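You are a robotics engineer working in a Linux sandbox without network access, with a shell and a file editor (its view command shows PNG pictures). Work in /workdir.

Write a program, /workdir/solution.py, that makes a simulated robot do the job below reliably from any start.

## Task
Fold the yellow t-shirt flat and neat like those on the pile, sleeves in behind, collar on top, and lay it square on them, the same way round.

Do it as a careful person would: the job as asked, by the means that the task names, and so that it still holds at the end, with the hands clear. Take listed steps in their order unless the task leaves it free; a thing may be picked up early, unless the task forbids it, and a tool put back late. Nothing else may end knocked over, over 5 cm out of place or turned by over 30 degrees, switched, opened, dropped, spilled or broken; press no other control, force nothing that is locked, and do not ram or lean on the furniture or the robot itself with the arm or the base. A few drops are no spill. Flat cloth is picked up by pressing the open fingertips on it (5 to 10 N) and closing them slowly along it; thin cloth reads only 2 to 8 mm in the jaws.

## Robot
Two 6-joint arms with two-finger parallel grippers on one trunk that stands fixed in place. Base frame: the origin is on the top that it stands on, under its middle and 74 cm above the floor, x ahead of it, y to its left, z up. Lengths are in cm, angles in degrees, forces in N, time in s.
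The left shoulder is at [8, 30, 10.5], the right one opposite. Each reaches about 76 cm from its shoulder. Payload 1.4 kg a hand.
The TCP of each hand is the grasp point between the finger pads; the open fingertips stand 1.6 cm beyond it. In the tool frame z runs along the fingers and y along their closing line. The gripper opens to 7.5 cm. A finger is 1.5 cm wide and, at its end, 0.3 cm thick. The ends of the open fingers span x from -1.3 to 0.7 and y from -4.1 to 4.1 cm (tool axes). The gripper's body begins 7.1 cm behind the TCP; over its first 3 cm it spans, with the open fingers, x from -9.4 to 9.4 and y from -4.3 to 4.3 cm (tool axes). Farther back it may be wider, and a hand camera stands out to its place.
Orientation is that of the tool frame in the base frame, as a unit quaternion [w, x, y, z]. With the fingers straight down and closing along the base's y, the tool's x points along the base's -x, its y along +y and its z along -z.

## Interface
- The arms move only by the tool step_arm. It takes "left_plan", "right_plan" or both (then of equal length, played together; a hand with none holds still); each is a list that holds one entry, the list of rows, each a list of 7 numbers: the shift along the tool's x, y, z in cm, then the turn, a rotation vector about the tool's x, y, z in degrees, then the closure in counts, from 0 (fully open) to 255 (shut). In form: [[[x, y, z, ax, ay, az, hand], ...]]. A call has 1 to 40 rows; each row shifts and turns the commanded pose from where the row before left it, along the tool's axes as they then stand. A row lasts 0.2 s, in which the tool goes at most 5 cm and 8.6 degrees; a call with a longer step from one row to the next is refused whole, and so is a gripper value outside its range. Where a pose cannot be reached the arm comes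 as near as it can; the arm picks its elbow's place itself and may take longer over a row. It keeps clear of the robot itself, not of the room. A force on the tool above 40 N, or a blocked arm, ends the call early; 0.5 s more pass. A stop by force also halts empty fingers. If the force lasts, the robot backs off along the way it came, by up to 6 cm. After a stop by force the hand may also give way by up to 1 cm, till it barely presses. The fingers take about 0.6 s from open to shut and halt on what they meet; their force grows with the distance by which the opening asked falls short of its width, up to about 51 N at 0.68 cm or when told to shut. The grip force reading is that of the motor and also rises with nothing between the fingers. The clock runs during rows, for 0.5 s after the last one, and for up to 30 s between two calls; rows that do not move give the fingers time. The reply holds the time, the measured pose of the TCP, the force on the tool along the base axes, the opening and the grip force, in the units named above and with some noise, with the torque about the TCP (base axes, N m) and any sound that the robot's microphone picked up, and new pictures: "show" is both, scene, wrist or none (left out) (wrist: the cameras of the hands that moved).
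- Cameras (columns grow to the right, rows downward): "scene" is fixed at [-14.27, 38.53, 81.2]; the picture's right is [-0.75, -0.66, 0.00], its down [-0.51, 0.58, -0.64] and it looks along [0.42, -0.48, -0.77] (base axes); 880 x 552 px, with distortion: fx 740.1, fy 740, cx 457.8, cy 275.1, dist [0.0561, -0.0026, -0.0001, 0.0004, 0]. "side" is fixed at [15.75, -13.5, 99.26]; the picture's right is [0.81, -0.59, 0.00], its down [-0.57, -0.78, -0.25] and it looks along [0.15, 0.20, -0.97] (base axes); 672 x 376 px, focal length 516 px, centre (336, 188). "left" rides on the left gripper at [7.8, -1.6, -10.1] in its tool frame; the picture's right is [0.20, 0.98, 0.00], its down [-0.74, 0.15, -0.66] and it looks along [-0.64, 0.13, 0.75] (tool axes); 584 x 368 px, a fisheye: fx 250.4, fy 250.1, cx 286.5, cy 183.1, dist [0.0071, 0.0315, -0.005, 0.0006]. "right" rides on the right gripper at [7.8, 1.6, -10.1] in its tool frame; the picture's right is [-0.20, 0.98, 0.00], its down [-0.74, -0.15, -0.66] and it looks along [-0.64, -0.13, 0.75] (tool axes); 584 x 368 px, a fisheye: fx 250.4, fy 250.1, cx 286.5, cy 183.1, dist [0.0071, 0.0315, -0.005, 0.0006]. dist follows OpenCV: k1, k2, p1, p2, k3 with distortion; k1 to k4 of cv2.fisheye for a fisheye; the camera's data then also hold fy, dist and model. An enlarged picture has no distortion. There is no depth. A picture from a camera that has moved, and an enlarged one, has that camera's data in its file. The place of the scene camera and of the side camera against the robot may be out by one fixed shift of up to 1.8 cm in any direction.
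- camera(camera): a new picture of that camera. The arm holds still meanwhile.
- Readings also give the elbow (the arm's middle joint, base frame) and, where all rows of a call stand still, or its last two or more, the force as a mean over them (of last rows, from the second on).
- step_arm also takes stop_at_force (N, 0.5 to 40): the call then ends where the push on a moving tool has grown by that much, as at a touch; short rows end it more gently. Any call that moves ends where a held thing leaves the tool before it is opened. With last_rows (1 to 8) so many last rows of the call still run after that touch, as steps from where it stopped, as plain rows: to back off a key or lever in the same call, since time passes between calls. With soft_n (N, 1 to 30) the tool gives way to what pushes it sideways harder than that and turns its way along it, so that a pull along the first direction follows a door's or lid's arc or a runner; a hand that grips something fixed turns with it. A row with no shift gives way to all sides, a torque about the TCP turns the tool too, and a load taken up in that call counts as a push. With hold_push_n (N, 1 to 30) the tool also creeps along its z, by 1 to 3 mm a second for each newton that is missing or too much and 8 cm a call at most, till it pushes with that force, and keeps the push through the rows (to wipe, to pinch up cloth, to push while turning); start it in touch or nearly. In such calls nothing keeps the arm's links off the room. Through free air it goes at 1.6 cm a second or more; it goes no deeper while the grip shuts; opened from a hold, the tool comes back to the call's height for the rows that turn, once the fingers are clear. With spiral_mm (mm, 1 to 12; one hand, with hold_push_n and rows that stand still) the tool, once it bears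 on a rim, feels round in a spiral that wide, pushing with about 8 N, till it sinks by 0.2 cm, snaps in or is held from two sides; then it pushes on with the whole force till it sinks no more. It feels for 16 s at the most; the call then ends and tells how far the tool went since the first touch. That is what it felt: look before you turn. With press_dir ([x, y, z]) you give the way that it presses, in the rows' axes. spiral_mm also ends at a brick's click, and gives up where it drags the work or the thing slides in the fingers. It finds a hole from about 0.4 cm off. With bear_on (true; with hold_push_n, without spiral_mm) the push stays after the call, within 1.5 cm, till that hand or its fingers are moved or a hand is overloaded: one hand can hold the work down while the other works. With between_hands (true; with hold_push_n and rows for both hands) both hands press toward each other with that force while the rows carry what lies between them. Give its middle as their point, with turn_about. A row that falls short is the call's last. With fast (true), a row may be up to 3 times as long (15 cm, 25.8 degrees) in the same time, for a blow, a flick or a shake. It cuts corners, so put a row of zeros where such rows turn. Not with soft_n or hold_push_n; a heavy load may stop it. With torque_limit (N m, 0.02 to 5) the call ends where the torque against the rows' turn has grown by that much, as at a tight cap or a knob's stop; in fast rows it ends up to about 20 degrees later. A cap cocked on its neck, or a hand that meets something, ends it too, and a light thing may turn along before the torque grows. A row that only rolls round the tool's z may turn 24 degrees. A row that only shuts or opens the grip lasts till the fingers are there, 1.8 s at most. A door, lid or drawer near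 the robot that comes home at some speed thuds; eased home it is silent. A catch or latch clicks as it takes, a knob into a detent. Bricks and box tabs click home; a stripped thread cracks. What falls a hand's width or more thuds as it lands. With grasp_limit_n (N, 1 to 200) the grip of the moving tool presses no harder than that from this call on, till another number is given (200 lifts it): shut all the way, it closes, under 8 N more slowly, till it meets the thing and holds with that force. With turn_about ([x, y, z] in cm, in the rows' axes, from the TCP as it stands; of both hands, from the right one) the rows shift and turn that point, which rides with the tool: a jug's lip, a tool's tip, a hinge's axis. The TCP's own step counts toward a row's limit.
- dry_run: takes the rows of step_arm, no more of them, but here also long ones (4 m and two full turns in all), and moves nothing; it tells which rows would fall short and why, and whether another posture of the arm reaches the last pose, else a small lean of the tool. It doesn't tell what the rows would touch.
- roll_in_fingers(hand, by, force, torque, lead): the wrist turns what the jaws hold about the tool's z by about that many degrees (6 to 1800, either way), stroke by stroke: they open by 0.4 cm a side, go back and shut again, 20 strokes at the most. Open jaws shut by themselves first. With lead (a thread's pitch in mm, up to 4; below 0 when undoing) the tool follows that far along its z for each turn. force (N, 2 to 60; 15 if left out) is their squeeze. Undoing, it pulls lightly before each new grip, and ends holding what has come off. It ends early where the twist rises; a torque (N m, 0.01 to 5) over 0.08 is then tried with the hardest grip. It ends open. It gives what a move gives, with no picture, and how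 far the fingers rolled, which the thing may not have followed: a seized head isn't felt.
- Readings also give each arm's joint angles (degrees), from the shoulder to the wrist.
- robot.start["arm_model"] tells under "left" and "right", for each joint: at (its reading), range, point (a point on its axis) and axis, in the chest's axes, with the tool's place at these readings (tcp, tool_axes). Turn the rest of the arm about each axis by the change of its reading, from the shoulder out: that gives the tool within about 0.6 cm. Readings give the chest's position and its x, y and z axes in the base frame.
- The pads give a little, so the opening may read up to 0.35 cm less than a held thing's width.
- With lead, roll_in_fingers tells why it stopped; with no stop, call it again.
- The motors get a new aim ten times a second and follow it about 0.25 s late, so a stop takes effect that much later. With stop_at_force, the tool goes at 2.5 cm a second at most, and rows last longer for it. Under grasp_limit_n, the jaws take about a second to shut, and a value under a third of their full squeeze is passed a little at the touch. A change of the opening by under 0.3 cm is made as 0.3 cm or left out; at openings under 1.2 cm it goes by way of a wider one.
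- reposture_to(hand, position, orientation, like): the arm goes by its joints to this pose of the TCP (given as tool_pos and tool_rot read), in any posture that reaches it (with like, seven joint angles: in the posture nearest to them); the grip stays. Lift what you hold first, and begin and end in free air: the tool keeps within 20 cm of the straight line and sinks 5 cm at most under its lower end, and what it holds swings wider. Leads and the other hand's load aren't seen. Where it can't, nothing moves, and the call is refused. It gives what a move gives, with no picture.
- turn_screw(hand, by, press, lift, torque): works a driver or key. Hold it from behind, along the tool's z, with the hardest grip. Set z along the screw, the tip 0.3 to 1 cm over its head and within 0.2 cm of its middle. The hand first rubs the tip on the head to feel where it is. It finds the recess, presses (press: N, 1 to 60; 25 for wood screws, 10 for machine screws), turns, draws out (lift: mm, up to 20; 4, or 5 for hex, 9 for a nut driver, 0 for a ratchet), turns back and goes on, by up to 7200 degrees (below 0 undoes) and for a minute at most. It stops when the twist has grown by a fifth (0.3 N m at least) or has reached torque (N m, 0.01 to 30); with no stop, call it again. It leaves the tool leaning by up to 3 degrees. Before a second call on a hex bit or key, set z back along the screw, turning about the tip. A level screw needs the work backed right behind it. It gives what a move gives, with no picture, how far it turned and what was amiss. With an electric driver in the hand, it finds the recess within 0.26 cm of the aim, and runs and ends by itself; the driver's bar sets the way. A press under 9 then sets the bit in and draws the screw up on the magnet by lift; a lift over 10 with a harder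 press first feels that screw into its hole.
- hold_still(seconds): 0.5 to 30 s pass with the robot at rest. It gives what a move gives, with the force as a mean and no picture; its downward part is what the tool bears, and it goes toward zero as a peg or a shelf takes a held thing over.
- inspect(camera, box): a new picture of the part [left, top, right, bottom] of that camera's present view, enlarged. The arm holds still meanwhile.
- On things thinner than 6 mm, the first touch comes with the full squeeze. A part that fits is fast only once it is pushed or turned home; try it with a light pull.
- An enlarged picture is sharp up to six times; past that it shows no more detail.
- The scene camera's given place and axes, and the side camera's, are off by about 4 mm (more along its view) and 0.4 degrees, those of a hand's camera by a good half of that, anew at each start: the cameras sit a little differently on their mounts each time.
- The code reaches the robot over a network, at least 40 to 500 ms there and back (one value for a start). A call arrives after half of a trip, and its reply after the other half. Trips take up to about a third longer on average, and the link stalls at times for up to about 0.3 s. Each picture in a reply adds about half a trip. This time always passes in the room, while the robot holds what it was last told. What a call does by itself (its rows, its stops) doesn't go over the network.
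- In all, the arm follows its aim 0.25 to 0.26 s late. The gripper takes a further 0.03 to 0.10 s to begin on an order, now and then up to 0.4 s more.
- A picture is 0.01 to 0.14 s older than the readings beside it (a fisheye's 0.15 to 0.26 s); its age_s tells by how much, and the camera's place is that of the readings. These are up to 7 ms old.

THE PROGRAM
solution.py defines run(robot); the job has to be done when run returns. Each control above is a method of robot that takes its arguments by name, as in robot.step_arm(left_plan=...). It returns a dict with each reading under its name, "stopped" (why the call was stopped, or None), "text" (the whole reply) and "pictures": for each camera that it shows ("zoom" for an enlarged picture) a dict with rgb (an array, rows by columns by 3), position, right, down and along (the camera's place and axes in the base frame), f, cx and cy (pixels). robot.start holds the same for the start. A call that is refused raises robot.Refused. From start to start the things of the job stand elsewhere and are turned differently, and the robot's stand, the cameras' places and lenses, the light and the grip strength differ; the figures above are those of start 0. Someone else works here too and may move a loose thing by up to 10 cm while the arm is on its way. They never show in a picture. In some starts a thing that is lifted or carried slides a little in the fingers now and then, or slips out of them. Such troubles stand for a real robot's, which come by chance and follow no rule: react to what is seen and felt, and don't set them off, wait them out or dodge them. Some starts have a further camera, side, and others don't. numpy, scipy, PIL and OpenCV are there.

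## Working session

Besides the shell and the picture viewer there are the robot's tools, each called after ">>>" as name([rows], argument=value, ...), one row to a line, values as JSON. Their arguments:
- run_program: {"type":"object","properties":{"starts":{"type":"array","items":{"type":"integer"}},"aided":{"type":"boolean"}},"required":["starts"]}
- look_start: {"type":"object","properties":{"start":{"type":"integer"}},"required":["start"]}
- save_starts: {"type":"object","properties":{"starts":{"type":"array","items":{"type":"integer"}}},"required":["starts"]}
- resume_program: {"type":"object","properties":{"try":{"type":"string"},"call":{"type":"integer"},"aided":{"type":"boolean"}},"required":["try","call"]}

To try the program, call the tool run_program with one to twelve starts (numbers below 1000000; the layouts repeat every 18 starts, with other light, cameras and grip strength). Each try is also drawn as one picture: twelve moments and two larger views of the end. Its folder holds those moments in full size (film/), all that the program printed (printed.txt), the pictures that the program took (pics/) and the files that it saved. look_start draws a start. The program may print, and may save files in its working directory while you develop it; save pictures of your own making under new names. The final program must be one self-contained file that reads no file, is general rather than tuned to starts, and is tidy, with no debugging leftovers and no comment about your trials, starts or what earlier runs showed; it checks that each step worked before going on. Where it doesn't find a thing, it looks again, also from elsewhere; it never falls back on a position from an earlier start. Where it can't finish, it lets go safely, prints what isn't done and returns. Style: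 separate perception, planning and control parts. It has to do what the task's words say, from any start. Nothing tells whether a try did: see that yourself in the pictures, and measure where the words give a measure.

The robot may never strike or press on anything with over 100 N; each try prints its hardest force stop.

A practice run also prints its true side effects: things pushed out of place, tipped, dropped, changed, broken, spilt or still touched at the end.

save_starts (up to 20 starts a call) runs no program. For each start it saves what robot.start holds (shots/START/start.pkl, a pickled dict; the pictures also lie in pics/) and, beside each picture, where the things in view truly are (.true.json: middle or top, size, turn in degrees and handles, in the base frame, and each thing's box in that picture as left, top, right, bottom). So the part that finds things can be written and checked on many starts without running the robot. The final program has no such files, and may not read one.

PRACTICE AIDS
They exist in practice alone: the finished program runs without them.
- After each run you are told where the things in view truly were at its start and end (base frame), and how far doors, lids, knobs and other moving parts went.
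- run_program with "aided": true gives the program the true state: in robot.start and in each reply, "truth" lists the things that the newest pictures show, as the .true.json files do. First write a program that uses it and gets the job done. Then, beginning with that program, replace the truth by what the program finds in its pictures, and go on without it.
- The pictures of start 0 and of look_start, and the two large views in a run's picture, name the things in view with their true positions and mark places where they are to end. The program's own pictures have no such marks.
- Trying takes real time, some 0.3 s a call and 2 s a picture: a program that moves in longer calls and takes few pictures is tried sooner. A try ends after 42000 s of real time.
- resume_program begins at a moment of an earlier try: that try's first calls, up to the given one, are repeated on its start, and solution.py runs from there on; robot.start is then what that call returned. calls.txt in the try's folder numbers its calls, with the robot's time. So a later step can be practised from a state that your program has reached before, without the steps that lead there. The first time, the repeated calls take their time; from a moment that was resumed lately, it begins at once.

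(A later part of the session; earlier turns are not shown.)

>>> run_program(starts=[18,19,20,21,22,23,24,25,26,27,28,29], aided=true)

```text
start 18: the program crashed; ended at 2 s after 2 calls; force stops 0; side effects: none; picture: runs/009_start18/film.png
truly, at the start (base frame, cm): yellow t-shirt middle [24.2, 17.5, 3.6], its own corners (two of the hem, then the upper outer ends) [[24.3, 18.5, 2.4], [23.5, 18.8, 0.1], [24.7, 12.7, 0.1], [17.4, 25.2, 0.1]], the middle of its top edge [17.5, 15.3, 0.5], 18% lying open; folded teal t-shirt middle [24.0, 51.3, 3.1], turned 87.0 degrees; folded red t-shirt middle [24.2, 52.4, 1.0], turned 85.0 degrees
truly, at the end (base frame, cm): yellow t-shirt middle [24.2, 17.5, 3.6], its own corners (two of the hem, then the upper outer ends) [[24.3, 18.5, 2.4], [23.5, 18.8, 0.1], [24.7, 12.7, 0.1], [17.4, 25.2, 0.1]], the middle of its top edge [17.5, 15.3, 0.5], 18% lying open; folded teal t-shirt middle [24.0, 51.3, 3.1], turned 87.0 degrees; folded red t-shirt middle [24.2, 52.4, 1.0], turned 85.0 degrees
Traceback (most recent call last):
  File "solution.py", line 1276, in run
    try: Job(robot).work()  # dev
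         ~~~~~~~~~~~~~~~^^
  File "solution.py", line 1241, in work
    self.survey()
    ~~~~~~~~~~~^^
  File "solution.py", line 1063, in survey
    plan = self.eyes.plan(0.0)
  File "solution.py", line 1028, in plan
    return PlanView([self.view(camera) for camera in self.shifts], self.arms.balls(), z)
                     ~~~~~~~~~^^^^^^^^
  File "solution.py", line 1024, in view
    log_truth(reply); log_picture(camera, reply)  # dev
                      ~~~~~~~~~~~^^^^^^^^^^^^^^^
  File "solution.py", line 1294, in log_picture
    log(f"      picture {_p[0]} {camera} t={reply['time']}")
                                            ~~~~~^^^^^^^^
KeyError: 'time'

start 19: the program crashed; ended at 1 s after 2 calls; force stops 0; side effects: none; picture: runs/009_start19/film.png
truly, at the start (base frame, cm): yellow t-shirt middle [21.8, 1.8, 3.6], its own corners (two of the hem, then the upper outer ends) [[22.5, 2.5, 2.4], [22.0, 3.2, 0.1], [19.4, -2.4, 0.1], [20.8, 11.9, 0.1]], the middle of its top edge [15.1, 3.9, 0.5], 18% lying open; folded teal t-shirt middle [29.3, 37.1, 3.1], turned 97.0 degrees; folded red t-shirt middle [29.1, 37.5, 1.0], turned 94.0 degrees
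truly, at the end (base frame, cm): yellow t-shirt middle [21.8, 1.8, 3.6], its own corners (two of the hem, then the upper outer ends) [[22.5, 2.5, 2.4], [22.0, 3.2, 0.1], [19.4, -2.4, 0.1], [20.8, 11.9, 0.1]], the middle of its top edge [15.1, 3.9, 0.5], 18% lying open; folded teal t-shirt middle [29.3, 37.1, 3.1], turned 97.0 degrees; folded red t-shirt middle [29.1, 37.5, 1.0], turned 94.0 degrees; sun cap middle [-8.0, 59.0, 4.7], turned 160.0 degrees
Traceback (most recent call last):
  File "solution.py", line 1276, in run
    try: Job(robot).work()  # dev
         ~~~~~~~~~~~~~~~^^
  File "solution.py", line 1241, in work
    self.survey()
    ~~~~~~~~~~~^^
  File "solution.py", line 1063, in survey
    plan = self.eyes.plan(0.0)
  File "solution.py", line 1028, in plan
    return PlanView([self.view(camera) for camera in self.shifts], self.arms.balls(), z)
                     ~~~~~~~~~^^^^^^^^
  File "solution.py", line 1024, in view
    log_truth(reply); log_picture(camera, reply)  # dev
                      ~~~~~~~~~~~^^^^^^^^^^^^^^^
  File "solution.py", line 1294, in log_picture
    log(f"      picture {_p[0]} {camera} t={reply['time']}")
                                            ~~~~~^^^^^^^^
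KeyError: 'time'

start 20: the program crashed; ended at 2 s after 2 calls; force stops 0; side effects: none; picture: runs/009_start20/film.png
truly, at the start (base frame, cm): yellow t-shirt middle [18.4, 9.7, 3.6], its own corners (two of the hem, then the upper outer ends) [[18.7, 10.7, 2.4], [17.9, 11.1, 0.1], [18.0, 4.9, 0.1], [13.1, 18.4, 0.1]], the middle of its top edge [11.4, 8.7, 0.5], 18% lying open; folded teal t-shirt middle [22.6, 55.8, 3.1], turned 79.0 degrees; folded red t-shirt middle [22.9, 57.0, 1.0], turned 76.0 degrees
truly, at the end (base frame, cm): yellow t-shirt middle [18.4, 9.7, 3.6], its own corners (two of the hem, then the upper outer ends) [[18.7, 10.7, 2.4], [17.9, 11.1, 0.1], [18.0, 4.9, 0.1], [13.1, 18.4, 0.1]], the middle of its top edge [11.4, 8.7, 0.5], 18% lying open; folded teal t-shirt middle [22.6, 55.8, 3.1], turned 79.0 degrees; folded red t-shirt middle [22.9, 57.0, 1.0], turned 76.0 degrees
Traceback (most recent call last):
  File "solution.py", line 1276, in run
    try: Job(robot).work()  # dev
         ~~~~~~~~~~~~~~~^^
  File "solution.py", line 1241, in work
    self.survey()
    ~~~~~~~~~~~^^
  File "solution.py", line 1063, in survey
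    plan = self.eyes.plan(0.0)
  File "solution.py", line 1028, in plan
    return PlanView([self.view(camera) for camera in self.shifts], self.arms.balls(), z)
                     ~~~~~~~~~^^^^^^^^
  File "solution.py", line 1024, in view
    log_truth(reply); log_picture(camera, reply)  # dev
                      ~~~~~~~~~~~^^^^^^^^^^^^^^^
  File "solution.py", line 1294, in log_picture
    log(f"      picture {_p[0]} {camera} t={reply['time']}")
                                            ~~~~~^^^^^^^^
KeyError: 'time'

start 21: the program crashed; ended at 2 s after 2 calls; force stops 0; side effects: none; picture: runs/009_start21/film.png
truly, at the start (base frame, cm): yellow t-shirt middle [21.1, 12.8, 3.6], its own corners (two of the hem, then the upper outer ends) [[21.9, 13.4, 2.4], [21.5, 14.2, 0.1], [18.1, 9.0, 0.1], [21.6, 23.0, 0.1]], the middle of its top edge [14.7, 15.9, 0.5], 18% lying open; folded teal t-shirt middle [25.7, 53.1, 3.1], turned 115.0 degrees; folded red t-shirt middle [25.5, 54.1, 1.0], turned 113.0 degrees
truly, at the end (base frame, cm): yellow t-shirt middle [21.1, 12.8, 3.6], its own corners (two of the hem, then the upper outer ends) [[21.9, 13.4, 2.4], [21.5, 14.2, 0.1], [18.1, 9.0, 0.1], [21.6, 23.0, 0.1]], the middle of its top edge [14.7, 15.9, 0.5], 18% lying open; folded teal t-shirt middle [25.7, 53.1, 3.1], turned 115.0 degrees; folded red t-shirt middle [25.5, 54.1, 1.0], turned 113.0 degrees
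Traceback (most recent call last):
  File "solution.py", line 1276, in run
    try: Job(robot).work()  # dev
         ~~~~~~~~~~~~~~~^^
  File "solution.py", line 1241, in work
    self.survey()
    ~~~~~~~~~~~^^
  File "solution.py", line 1063, in survey
    plan = self.eyes.plan(0.0)
  File "solution.py", line 1028, in plan
    return PlanView([self.view(camera) for camera in self.shifts], self.arms.balls(), z)
                     ~~~~~~~~~^^^^^^^^
  File "solution.py", line 1024, in view
    log_truth(reply); log_picture(camera, reply)  # dev
                      ~~~~~~~~~~~^^^^^^^^^^^^^^^
  File "solution.py", line 1294, in log_picture
    log(f"      picture {_p[0]} {camera} t={reply['time']}")
                                            ~~~~~^^^^^^^^
KeyError: 'time'

start 22: the program crashed; ended at 1 s after 2 calls; force stops 0; side effects: none; picture: runs/009_start22/film.png
truly, at the start (base frame, cm): yellow t-shirt middle [22.9, 13.6, 3.6], its own corners (two of the hem, then the upper outer ends) [[23.3, 14.5, 2.4], [22.6, 15.0, 0.1], [22.1, 8.8, 0.1], [18.4, 22.8, 0.1]], the middle of its top edge [15.8, 13.2, 0.5], 18% lying open; folded teal t-shirt middle [29.6, 41.6, 3.1], turned 61.0 degrees; folded red t-shirt middle [30.3, 41.8, 1.0], turned 59.0 degrees
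truly, at the end (base frame, cm): yellow t-shirt middle [22.9, 13.6, 3.6], its own corners (two of the hem, then the upper outer ends) [[23.3, 14.5, 2.4], [22.6, 15.0, 0.1], [22.1, 8.8, 0.1], [18.4, 22.8, 0.1]], the middle of its top edge [15.8, 13.2, 0.5], 18% lying open; folded teal t-shirt middle [29.6, 41.6, 3.1], turned 61.0 degrees; folded red t-shirt middle [30.3, 41.8, 1.0], turned 59.0 degrees; sun cap middle [-8.0, 59.0, 4.7], turned 160.0 degrees
Traceback (most recent call last):
  File "solution.py", line 1276, in run
    try: Job(robot).work()  # dev
         ~~~~~~~~~~~~~~~^^
  File "solution.py", line 1241, in work
    self.survey()
    ~~~~~~~~~~~^^
  File "solution.py", line 1063, in survey
    plan = self.eyes.plan(0.0)
  File "solution.py", line 1028, in plan
    return PlanView([self.view(camera) for camera in self.shifts], self.arms.balls(), z)
                     ~~~~~~~~~^^^^^^^^
  File "solution.py", line 1024, in view
    log_truth(reply); log_picture(camera, reply)  # dev
                      ~~~~~~~~~~~^^^^^^^^^^^^^^^
  File "solution.py", line 1294, in log_picture
    log(f"      picture {_p[0]} {camera} t={reply['time']}")
                                            ~~~~~^^^^^^^^
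KeyError: 'time'

start 23: the program crashed; ended at 1 s after 2 calls; force stops 0; side effects: none; picture: runs/009_start23/film.png
truly, at the start (base frame, cm): yellow t-shirt middle [18.6, 6.3, 3.6], its own corners (two of the hem, then the upper outer ends) [[19.3, 7.0, 2.4], [18.8, 7.7, 0.1], [16.2, 2.1, 0.1], [17.6, 16.4, 0.1]], the middle of its top edge [11.9, 8.4, 0.5], 18% lying open; folded teal t-shirt middle [18.0, 56.5, 3.1], turned 82.0 degrees; folded red t-shirt middle [18.3, 57.9, 1.0], turned 79.0 degrees
truly, at the end (base frame, cm): yellow t-shirt middle [18.6, 6.3, 3.6], its own corners (two of the hem, then the upper outer ends) [[19.3, 7.0, 2.4], [18.8, 7.7, 0.1], [16.2, 2.1, 0.1], [17.6, 16.4, 0.1]], the middle of its top edge [11.9, 8.4, 0.5], 18% lying open; folded teal t-shirt middle [18.0, 56.5, 3.1], turned 82.0 degrees; folded red t-shirt middle [18.3, 57.9, 1.0], turned 79.0 degrees
Traceback (most recent call last):
  File "solution.py", line 1276, in run
    try: Job(robot).work()  # dev
         ~~~~~~~~~~~~~~~^^
  File "solution.py", line 1241, in work
    self.survey()
    ~~~~~~~~~~~^^
  File "solution.py", line 1063, in survey
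    plan = self.eyes.plan(0.0)
  File "solution.py", line 1028, in plan
    return PlanView([self.view(camera) for camera in self.shifts], self.arms.balls(), z)
                     ~~~~~~~~~^^^^^^^^
  File "solution.py", line 1024, in view
    log_truth(reply); log_picture(camera, reply)  # dev
                      ~~~~~~~~~~~^^^^^^^^^^^^^^^
  File "solution.py", line 1294, in log_picture
    log(f"      picture {_p[0]} {camera} t={reply['time']}")
                                            ~~~~~^^^^^^^^
KeyError: 'time'

start 24: the program crashed; ended at 2 s after 2 calls; force stops 0; side effects: none; picture: runs/009_start24/film.png
truly, at the start (base frame, cm): yellow t-shirt middle [27.6, 12.0, 3.6], its own corners (two of the hem, then the upper outer ends) [[28.2, 12.8, 2.4], [27.6, 13.4, 0.1], [25.6, 7.6, 0.1], [25.6, 22.0, 0.1]], the middle of its top edge [20.6, 13.4, 0.5], 18% lying open; folded teal t-shirt middle [22.9, 51.5, 3.1], turned 111.0 degrees; folded red t-shirt middle [22.7, 52.2, 1.0], turned 109.0 degrees
truly, at the end (base frame, cm): yellow t-shirt middle [27.6, 12.0, 3.6], its own corners (two of the hem, then the upper outer ends) [[28.2, 12.8, 2.4], [27.6, 13.4, 0.1], [25.6, 7.6, 0.1], [25.6, 22.0, 0.1]], the middle of its top edge [20.6, 13.4, 0.5], 18% lying open; folded teal t-shirt middle [22.9, 51.5, 3.1], turned 111.0 degrees; folded red t-shirt middle [22.7, 52.2, 1.0], turned 109.0 degrees
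Traceback (most recent call last):
  File "solution.py", line 1276, in run
    try: Job(robot).work()  # dev
         ~~~~~~~~~~~~~~~^^
  File "solution.py", line 1241, in work
    self.survey()
    ~~~~~~~~~~~^^
  File "solution.py", line 1063, in survey
    plan = self.eyes.plan(0.0)
  File "solution.py", line 1028, in plan
    return PlanView([self.view(camera) for camera in self.shifts], self.arms.balls(), z)
                     ~~~~~~~~~^^^^^^^^
  File "solution.py", line 1024, in view
    log_truth(reply); log_picture(camera, reply)  # dev
                      ~~~~~~~~~~~^^^^^^^^^^^^^^^
  File "solution.py", line 1294, in log_picture
    log(f"      picture {_p[0]} {camera} t={reply['time']}")
                                            ~~~~~^^^^^^^^
KeyError: 'time'

start 25: the program crashed; ended at 2 s after 2 calls; force stops 0; side effects: none; picture: runs/009_start25/film.png
truly, at the start (base frame, cm): yellow t-shirt middle [19.2, 14.5, 3.6], its own corners (two of the hem, then the upper outer ends) [[19.7, 15.4, 2.4], [19.1, 16.0, 0.1], [17.9, 9.9, 0.1], [15.8, 24.2, 0.1]], the middle of its top edge [12.2, 15.0, 0.5], 18% lying open; folded teal t-shirt middle [14.0, 50.5, 3.1], turned 65.0 degrees; folded red t-shirt middle [14.6, 50.7, 1.0], turned 63.0 degrees
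truly, at the end (base frame, cm): yellow t-shirt middle [19.2, 14.5, 3.6], its own corners (two of the hem, then the upper outer ends) [[19.7, 15.4, 2.4], [19.1, 16.0, 0.1], [17.9, 9.9, 0.1], [15.8, 24.2, 0.1]], the middle of its top edge [12.2, 15.0, 0.5], 18% lying open; folded teal t-shirt middle [14.0, 50.5, 3.1], turned 65.0 degrees; folded red t-shirt middle [14.6, 50.7, 1.0], turned 63.0 degrees
Traceback (most recent call last):
  File "solution.py", line 1276, in run
    try: Job(robot).work()  # dev
         ~~~~~~~~~~~~~~~^^
  File "solution.py", line 1241, in work
    self.survey()
    ~~~~~~~~~~~^^
  File "solution.py", line 1063, in survey
    plan = self.eyes.plan(0.0)
  File "solution.py", line 1028, in plan
    return PlanView([self.view(camera) for camera in self.shifts], self.arms.balls(), z)
                     ~~~~~~~~~^^^^^^^^
  File "solution.py", line 1024, in view
    log_truth(reply); log_picture(camera, reply)  # dev
                      ~~~~~~~~~~~^^^^^^^^^^^^^^^
  File "solution.py", line 1294, in log_picture
    log(f"      picture {_p[0]} {camera} t={reply['time']}")
                                            ~~~~~^^^^^^^^
KeyError: 'time'

start 26: the program crashed; ended at 2 s after 2 calls; force stops 0; side effects: none; picture: runs/009_start26/film.png
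truly, at the start (base frame, cm): yellow t-shirt middle [21.7, 1.7, 3.6], its own corners (two of the hem, then the upper outer ends) [[22.6, 2.3, 2.4], [22.3, 3.1, 0.1], [18.5, -1.9, 0.1], [22.9, 11.9, 0.1]], the middle of its top edge [15.6, 5.2, 0.5], 18% lying open; folded teal t-shirt middle [29.6, 50.5, 3.1], turned 111.0 degrees; folded red t-shirt middle [29.4, 51.2, 1.0], turned 108.0 degrees
truly, at the end (base frame, cm): yellow t-shirt middle [21.7, 1.7, 3.6], its own corners (two of the hem, then the upper outer ends) [[22.6, 2.3, 2.4], [22.3, 3.1, 0.1], [18.5, -1.9, 0.1], [22.9, 11.9, 0.1]], the middle of its top edge [15.6, 5.2, 0.5], 18% lying open; folded teal t-shirt middle [29.6, 50.5, 3.1], turned 111.0 degrees; folded red t-shirt middle [29.4, 51.2, 1.0], turned 108.0 degrees; sun cap middle [-8.0, 59.0, 4.7], turned 160.0 degrees
Traceback (most recent call last):
  File "solution.py", line 1276, in run
    try: Job(robot).work()  # dev
         ~~~~~~~~~~~~~~~^^
  File "solution.py", line 1241, in work
    self.survey()
    ~~~~~~~~~~~^^
  File "solution.py", line 1063, in survey
    plan = self.eyes.plan(0.0)
  File "solution.py", line 1028, in plan
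    return PlanView([self.view(camera) for camera in self.shifts], self.arms.balls(), z)
                     ~~~~~~~~~^^^^^^^^
  File "solution.py", line 1024, in view
    log_truth(reply); log_picture(camera, reply)  # dev
                      ~~~~~~~~~~~^^^^^^^^^^^^^^^
  File "solution.py", line 1294, in log_picture
    log(f"      picture {_p[0]} {camera} t={reply['time']}")
                                            ~~~~~^^^^^^^^
KeyError: 'time'

start 27: the program crashed; ended at 2 s after 2 calls; force stops 0; side effects: none; picture: runs/009_start27/film.png
truly, at the start (base frame, cm): yellow t-shirt middle [20.6, -13.6, 3.6], its own corners (two of the hem, then the upper outer ends) [[19.7, -14.2, 2.4], [20.0, -15.0, 0.1], [23.8, -10.1, 0.1], [19.3, -23.8, 0.1]], the middle of its top edge [26.7, -17.2, 0.5], 18% lying open; sun cap middle [43.0, -64.0, 4.7], turned -20.0 degrees; folded teal t-shirt middle [7.5, -55.1, 3.1], turned -85.0 degrees; folded red t-shirt middle [7.7, -55.7, 1.0], turned -88.0 degrees
truly, at the end (base frame, cm): yellow t-shirt middle [20.6, -13.6, 3.6], its own corners (two of the hem, then the upper outer ends) [[19.7, -14.2, 2.4], [20.0, -15.0, 0.1], [23.8, -10.1, 0.1], [19.3, -23.8, 0.1]], the middle of its top edge [26.7, -17.2, 0.5], 18% lying open; sun cap middle [43.0, -64.0, 4.7], turned -20.0 degrees; folded teal t-shirt middle [7.5, -55.1, 3.1], turned -85.0 degrees; folded red t-shirt middle [7.7, -55.7, 1.0], turned -88.0 degrees
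Traceback (most recent call last):
  File "solution.py", line 1276, in run
    try: Job(robot).work()  # dev
         ~~~~~~~~~~~~~~~^^
  File "solution.py", line 1241, in work
    self.survey()
    ~~~~~~~~~~~^^
  File "solution.py", line 1063, in survey
    plan = self.eyes.plan(0.0)
  File "solution.py", line 1028, in plan
    return PlanView([self.view(camera) for camera in self.shifts], self.arms.balls(), z)
                     ~~~~~~~~~^^^^^^^^
  File "solution.py", line 1024, in view
    log_truth(reply); log_picture(camera, reply)  # dev
                      ~~~~~~~~~~~^^^^^^^^^^^^^^^
  File "solution.py", line 1294, in log_picture
    log(f"      picture {_p[0]} {camera} t={reply['time']}")
                                            ~~~~~^^^^^^^^
KeyError: 'time'

start 28: the program crashed; ended at 2 s after 2 calls; force stops 0; side effects: none; picture: runs/009_start28/film.png
truly, at the start (base frame, cm): yellow t-shirt middle [18.2, 6.5, 3.6], its own corners (two of the hem, then the upper outer ends) [[18.9, 7.2, 2.4], [18.4, 7.9, 0.1], [15.9, 2.2, 0.1], [17.1, 16.6, 0.1]], the middle of its top edge [11.4, 8.5, 0.5], 18% lying open; folded teal t-shirt middle [24.9, 44.8, 3.1], turned 93.0 degrees; folded red t-shirt middle [24.8, 45.5, 1.0], turned 90.0 degrees
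truly, at the end (base frame, cm): yellow t-shirt middle [18.2, 6.5, 3.6], its own corners (two of the hem, then the upper outer ends) [[18.9, 7.2, 2.4], [18.4, 7.9, 0.1], [15.9, 2.2, 0.1], [17.1, 16.6, 0.1]], the middle of its top edge [11.4, 8.5, 0.5], 18% lying open; folded teal t-shirt middle [24.9, 44.8, 3.1], turned 93.0 degrees; folded red t-shirt middle [24.8, 45.5, 1.0], turned 90.0 degrees
Traceback (most recent call last):
  File "solution.py", line 1276, in run
    try: Job(robot).work()  # dev
         ~~~~~~~~~~~~~~~^^
  File "solution.py", line 1241, in work
    self.survey()
    ~~~~~~~~~~~^^
  File "solution.py", line 1063, in survey
    plan = self.eyes.plan(0.0)
  File "solution.py", line 1028, in plan
    return PlanView([self.view(camera) for camera in self.shifts], self.arms.balls(), z)
                     ~~~~~~~~~^^^^^^^^
  File "solution.py", line 1024, in view
    log_truth(reply); log_picture(camera, reply)  # dev
                      ~~~~~~~~~~~^^^^^^^^^^^^^^^
  File "solution.py", line 1294, in log_picture
    log(f"      picture {_p[0]} {camera} t={reply['time']}")
                                            ~~~~~^^^^^^^^
KeyError: 'time'

start 29: the program crashed; ended at 2 s after 2 calls; force stops 0; side effects: none; picture: runs/009_start29/film.png
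truly, at the start (base frame, cm): yellow t-shirt middle [20.9, -3.6, 3.6], its own corners (two of the hem, then the upper outer ends) [[21.6, -2.9, 2.4], [21.2, -2.2, 0.1], [18.2, -7.7, 0.1], [20.4, 6.6, 0.1]], the middle of its top edge [14.2, -1.1, 0.5], 18% lying open; folded teal t-shirt middle [26.5, 34.2, 3.1], turned 91.0 degrees; folded red t-shirt middle [26.5, 35.1, 1.0], turned 88.0 degrees
truly, at the end (base frame, cm): yellow t-shirt middle [20.9, -3.6, 3.6], its own corners (two of the hem, then the upper outer ends) [[21.6, -2.9, 2.4], [21.2, -2.2, 0.1], [18.2, -7.7, 0.1], [20.4, 6.6, 0.1]], the middle of its top edge [14.2, -1.1, 0.5], 18% lying open; folded teal t-shirt middle [26.5, 34.2, 3.1], turned 91.0 degrees; folded red t-shirt middle [26.5, 35.1, 1.0], turned 88.0 degrees
Traceback (most recent call last):
  File "solution.py", line 1276, in run
    try: Job(robot).work()  # dev
         ~~~~~~~~~~~~~~~^^
  File "solution.py", line 1241, in work
    self.survey()
    ~~~~~~~~~~~^^
  File "solution.py", line 1063, in survey
    plan = self.eyes.plan(0.0)
  File "solution.py", line 1028, in plan
    return PlanView([self.view(camera) for camera in self.shifts], self.arms.balls(), z)
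                     ~~~~~~~~~^^^^^^^^
  File "solution.py", line 1024, in view
    log_truth(reply); log_picture(camera, reply)  # dev
                      ~~~~~~~~~~~^^^^^^^^^^^^^^^
  File "solution.py", line 1294, in log_picture
    log(f"      picture {_p[0]} {camera} t={reply['time']}")
                                            ~~~~~^^^^^^^^
KeyError: 'time'
```

```bash
cd /workdir && cat src/dev.py && cat build.py && cat fake.py && wc -l src/*
```

```text
import time, os
_log = None
def log(*a):
    global _log
    _log = _log or open("log.txt", "w")
    np.set_printoptions(precision=1, suppress=True, linewidth=200)
    print(*a, file=_log, flush=True)
TRUTH = {}
PILE = {}
CAP = 125
class Enough(Exception): pass
_p = [0]
def log_picture(camera, reply):
    _p[0] += 1
    log(f"      picture {_p[0]} {camera} t={reply['time']}")
def true_pile():
    a = PILE["yaw"] - 90
    return Slab(np.array(PILE["centre"][:2]) - FOLDED_LENGTH / 2 * heading(a), a)
def pile_pictures(job):
    pile = job.pile; c = pile.place([FOLDED_LENGTH / 2, 0]); hand = "left" if c[1] > 0 else "right"; ch = job.arms.chains[hand]
    try:
        job.eyes.view(hand)
        job.look_down(hand, c, PILE_HEIGHT)
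        b = ch.bearing(pile.place([FOLDED_LENGTH, 0])); yaw = b + wrapped(pile.angle + 90 - b)
        for up, inside, side in ((16, 9, -4), (3, 3, 0)):
            a = job.postures.near({hand: Aim(at_height(pile.place([FOLDED_LENGTH - inside, side]), PILE_HEIGHT + up), yaw, gap=7.5)})
            job.arms.move(Leg(a), Leg(a)); job.eyes.view(hand)
        job.rest(before=[Leg({hand: a[hand].raised(7)})])
    except Interrupted as e: log("PILE trouble", e); job.put_down()
def log_truth(r):
    for t in r.get("truth", []):
        if "teal" in t["name"] and (t["centre"], t["yaw"]) != (PILE.get("centre"), PILE.get("yaw")):
            PILE.update(t); log("      truth pile", t["centre"], t["yaw"])
    t = [t for t in r.get("truth", []) if t["name"].startswith("yellow")]
    if t and t[0].get("own_corners") != TRUTH.get("own_corners"):
        TRUTH.update(t[0])
        log("      truth", t[0].get("own_corners"), "neck", t[0].get("neck"), "open", t[0].get("lies_open"), "top", t[0].get("top_z"))
def sketch(plan, outline=None, match=None, grasps=(), text="", box=(2, 54, -36, 36), k=2, truth=None, slab=None):
    i0, i1 = [int((v - GRID_ORIGIN[0]) / CELL) for v in box[:2]]; j0, j1 = [int((v - GRID_ORIGIN[1]) / CELL) for v in box[2:]]
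    im = cv2.resize(plan.rgb[i0:i1 + 1, j0:j1 + 1][::-1, ::-1, ::-1].copy(), None, fx=k, fy=k, interpolation=cv2.INTER_CUBIC)
    px = lambda p: (int(round((box[3] - p[1]) / CELL * k + k / 2)), int(round((box[1] - p[0]) / CELL * k + k / 2)))
    if outline is not None:
        for p, s in zip(outline.rim[::2], outline.sure[::2]): cv2.circle(im, px(p), 0, (255, 255, 255) if s else (0, 0, 255), -1)
    if match is not None:
        for p, f in zip(match.place(PATTERN.points), match.fit): cv2.circle(im, px(p), 2 if f > .5 else 1, (0, 255, 0) if f > .5 else (255, 0, 255), -1)
    if slab is not None:
        cv2.polylines(im, [np.array([px(p) for p in slab.place(np.array([[0, -.5], [1, -.5], [1, .5], [0, .5]]) * [slab.length, slab.width])])], True, (255, 0, 255), 1)
        text += f" {slab.length:.1f}x{slab.width:.1f} tp{slab.taper:.1f} sk{slab.skew:.1f} ov{slab.overhang:.1f} f{slab.fill:.2f} c{slab.collar:.1f}"
        log("   slab", slab.origin, round(float(slab.angle), 1), text)
    for g in grasps:
        d = heading(g.closing) * g.gap / 2
        cv2.line(im, px(g.point - d), px(g.point + d), (0, 0, 255), 2)
    truth = truth or TRUTH
    if truth.get("own_corners"):
        for n, p in zip("hhssn", truth["own_corners"] + [truth["neck"]]): cv2.putText(im, n, (px(p)[0] - 4, px(p)[1] + 4), 0, .5, (0, 0, 0), 1)
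    cv2.putText(im, text, (4, im.shape[0] - 8), 0, .55, (0, 0, 0), 3); cv2.putText(im, text, (4, im.shape[0] - 8), 0, .55, (255, 255, 255), 1)
    return im
_n = [0]
def keep(plan, outline=None, match=None, grasps=(), text="", **k):
    _n[0] += 1
    cv2.imwrite(f"s{_n[0]:02d}.jpg", sketch(plan, outline, match, grasps, text, **k))
    np.savez_compressed(f"s{_n[0]:02d}.npz", rgb=plan.rgb, seen=plan.seen, truth=np.array(TRUTH["own_corners"] + [TRUTH["neck"]] if TRUTH.get("own_corners") else []))
    log(f"== s{_n[0]:02d}", text, [(g.point, round(float(g.closing)), g.gap) for g in grasps])
def start_number():
    try: return int(os.getcwd().split("start")[-1].split("_")[0])
    except ValueError: return 0
import glob,sys
src=''.join(open(f).read()+'\n' for f in sorted(glob.glob('/workdir/src/[a-d]_*.py')))
if 'final' in sys.argv:
    src=''.join(l for l in src.splitlines(True) if not l.rstrip().endswith('# dev')).rstrip()+'\n'
else:
    src+=open('/workdir/src/dev.py').read()
    for a in sys.argv[1:]: src+=open(a).read()
open('/workdir/solution.py','w').write(src)
"""Kinematic stand-in: fake.py START scenario,scenario,...  (one scenario per release)"""
import pickle,sys,os,numpy as np, importlib.util, cv2
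from scipy.spatial.transform import Rotation as Rot
import glob,json
def truth(i):
    T=[json.load(open(f)) for f in glob.glob(f'/workdir/shots/{i}/pics/*.true.json')]
    return [t for j in T for t in (j if isinstance(j,list) else j.get('things',j))]
class Done(BaseException): pass
class Fake:
    class Refused(Exception): pass
    def __init__(s,i,m,scen):
        s.start=pickle.load(open(f'/workdir/shots/{i}/start.pkl','rb')); s.s=dict(s.start); s.start['truth']=truth(i); s.m=m; s.scen=scen; s.k=0; s.shut=False; s.i=i
        s.ch={h:m.Chain(h,s.start['arm_model'][h],np.array(s.start['chest position'])) for h in m.HANDS}
    def step_arm(s,**k):
        m=s.m; B={}
        n=max(len(k[h+'_plan'][0]) for h in m.HANDS if h+'_plan' in k)
        for h in m.HANDS:
            rows=k[h+'_plan'][0] if h+'_plan' in k else [[0]*7]*n; assert len(rows)==n<=40
            q=s.s[h+'_tool_rot'];R=Rot.from_quat(list(q[1:])+[q[0]]);p=np.array(s.s[h+'_tool_pos']); P=[];Rs=[]
            f=3 if k.get('fast') else 1
            for r in rows:
                assert np.linalg.norm(r[:3])<=5*f and np.linalg.norm(r[3:6])<=8.6*f,r
                p=p+R.apply(r[:3]);R=R*Rot.from_rotvec(r[3:6],degrees=True); P.append(p+R.apply(m.TIP_IN_TOOL)); Rs.append(R.as_matrix())
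            P,Rs=np.array(P),np.array(Rs); c=s.ch[h]; B[h]=c.balls(P,Rs); sl=c.slack(P,Rs); cl=c.clearance(B[h])
            if sl.min()<0: print('t',s.s['time'],h,'REACH',P[sl.argmin()].round(),sl.min().round())
            if np.nanmin(cl)<1: print('t',s.s['time'],h,'STAND',P[np.nanargmin(cl)].round(),np.nanmin(cl).round(1))
            if np.nanmax(B[h][...,0]+c.radii)>56: print('t',s.s['time'],h,'WALL',np.nanmax(B[h][...,0]+c.radii).round(1))
            if h+'_plan' in k:
                q=R.as_quat(); s.s[h+'_tool_rot']=[q[3],*q[:3]]; s.s[h+'_tool_pos']=list(p); s.s[h+'_width']=max(.4,7.5*(1-r[6]/255))
        d=(np.linalg.norm(B['left'][:,:,None]-B['right'][:,None],axis=-1)-c.radii-c.radii[:,None]).min((1,2))
        if np.nanmin(d)<1: print('t',s.s['time'],'ARMS row',np.nanargmin(d),np.nanmin(d).round(1))
        shut=min(s.s['left_width'],s.s['right_width'])<1
        if shut: s.last=(getattr(s,'last',[0,0])[1],(np.array(s.s['left_tool_pos'])+s.s['right_tool_pos'])[:2]/2)
        if s.shut and not shut: s.k+=1
        s.shut=shut
        s.s['time']=round(s.s['time']+.2*n+.6,1)
        return dict(s.s)
    def hold_still(s,seconds): return dict(s.s)
    def camera(s,camera):
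        m=s.m
        if s.k>=len(s.scen): raise Done
        sc=s.scen[s.k]; pic=dict(s.s['pictures'][camera])
        if sc!='heap' and camera not in m.HANDS:
            im=pic['rgb'].copy(); v=m.View(pic); rng=np.random.default_rng(s.i*100+s.k)
            poly=lambda P,c: cv2.fillPoly(im,[np.rint(v.project(m.at_height(P,0))*16).astype(np.int32)],c,shift=4)
            poly([[10,-33],[44,-33],[44,30],[10,30],[10,19],[6.5,19],[6.5,-19],[10,-19]],(80,120,170))
            if sc.endswith('.npz'):
                z=np.load(sc); H,W=im.shape[:2]; P=v.on_plane(np.moveaxis(np.indices((H,W))[::-1],0,-1).astype(float),0.4); im=m.on_grid(z['rgb'],P)
            else:
                a=(90 if s.i%2 else -90)+rng.uniform(-1,1)*(25 if sc in('up','down') else 4); c=np.array([31 if sc=='strip' else 28,-3])+rng.uniform(-2,2,2)
                if sc=='pack': a=m.angle_of(s.last[1]-s.last[0]); c=s.last[1]
                T=lambda P: c+m.turned(np.array(P)-m.PATTERN.MIDDLE,a); P=m.PATTERN.points.copy()
                if sc in('strip','pack'): P[:,1]=np.clip(P[:,1],-9.5,9.5)
                if sc=='pack': P[:,0]=np.minimum(P[:,0],23)
                poly(T(P),(210,170,40))
                if sc!='down': poly(T([[12,0],[20,4],[20,-4]]),(220,220,220))
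            pic['rgb']=im
        return dict(s.s,pictures={camera:pic})
    def inspect(s,camera,box): return dict(s.s,pictures={'zoom':s.camera(camera)['pictures'][camera]})
if __name__=='__main__':
    sp=importlib.util.spec_from_file_location('solution','/workdir/solution.py'); m=importlib.util.module_from_spec(sp); sys.modules['solution']=m; sp.loader.exec_module(m)
    d=f'/workdir/tmp/fake_start{sys.argv[1]}'; os.makedirs(d,exist_ok=True); os.chdir(d)
    try: m.run(Fake(int(sys.argv[1]),m,sys.argv[2].split(',')))
    except Done: print('scenarios used up')
  219 src/a_model.py
  296 src/b_percept.py
  393 src/c_plan.py
  366 src/d_control.py
   67 src/dev.py
 1341 total
```

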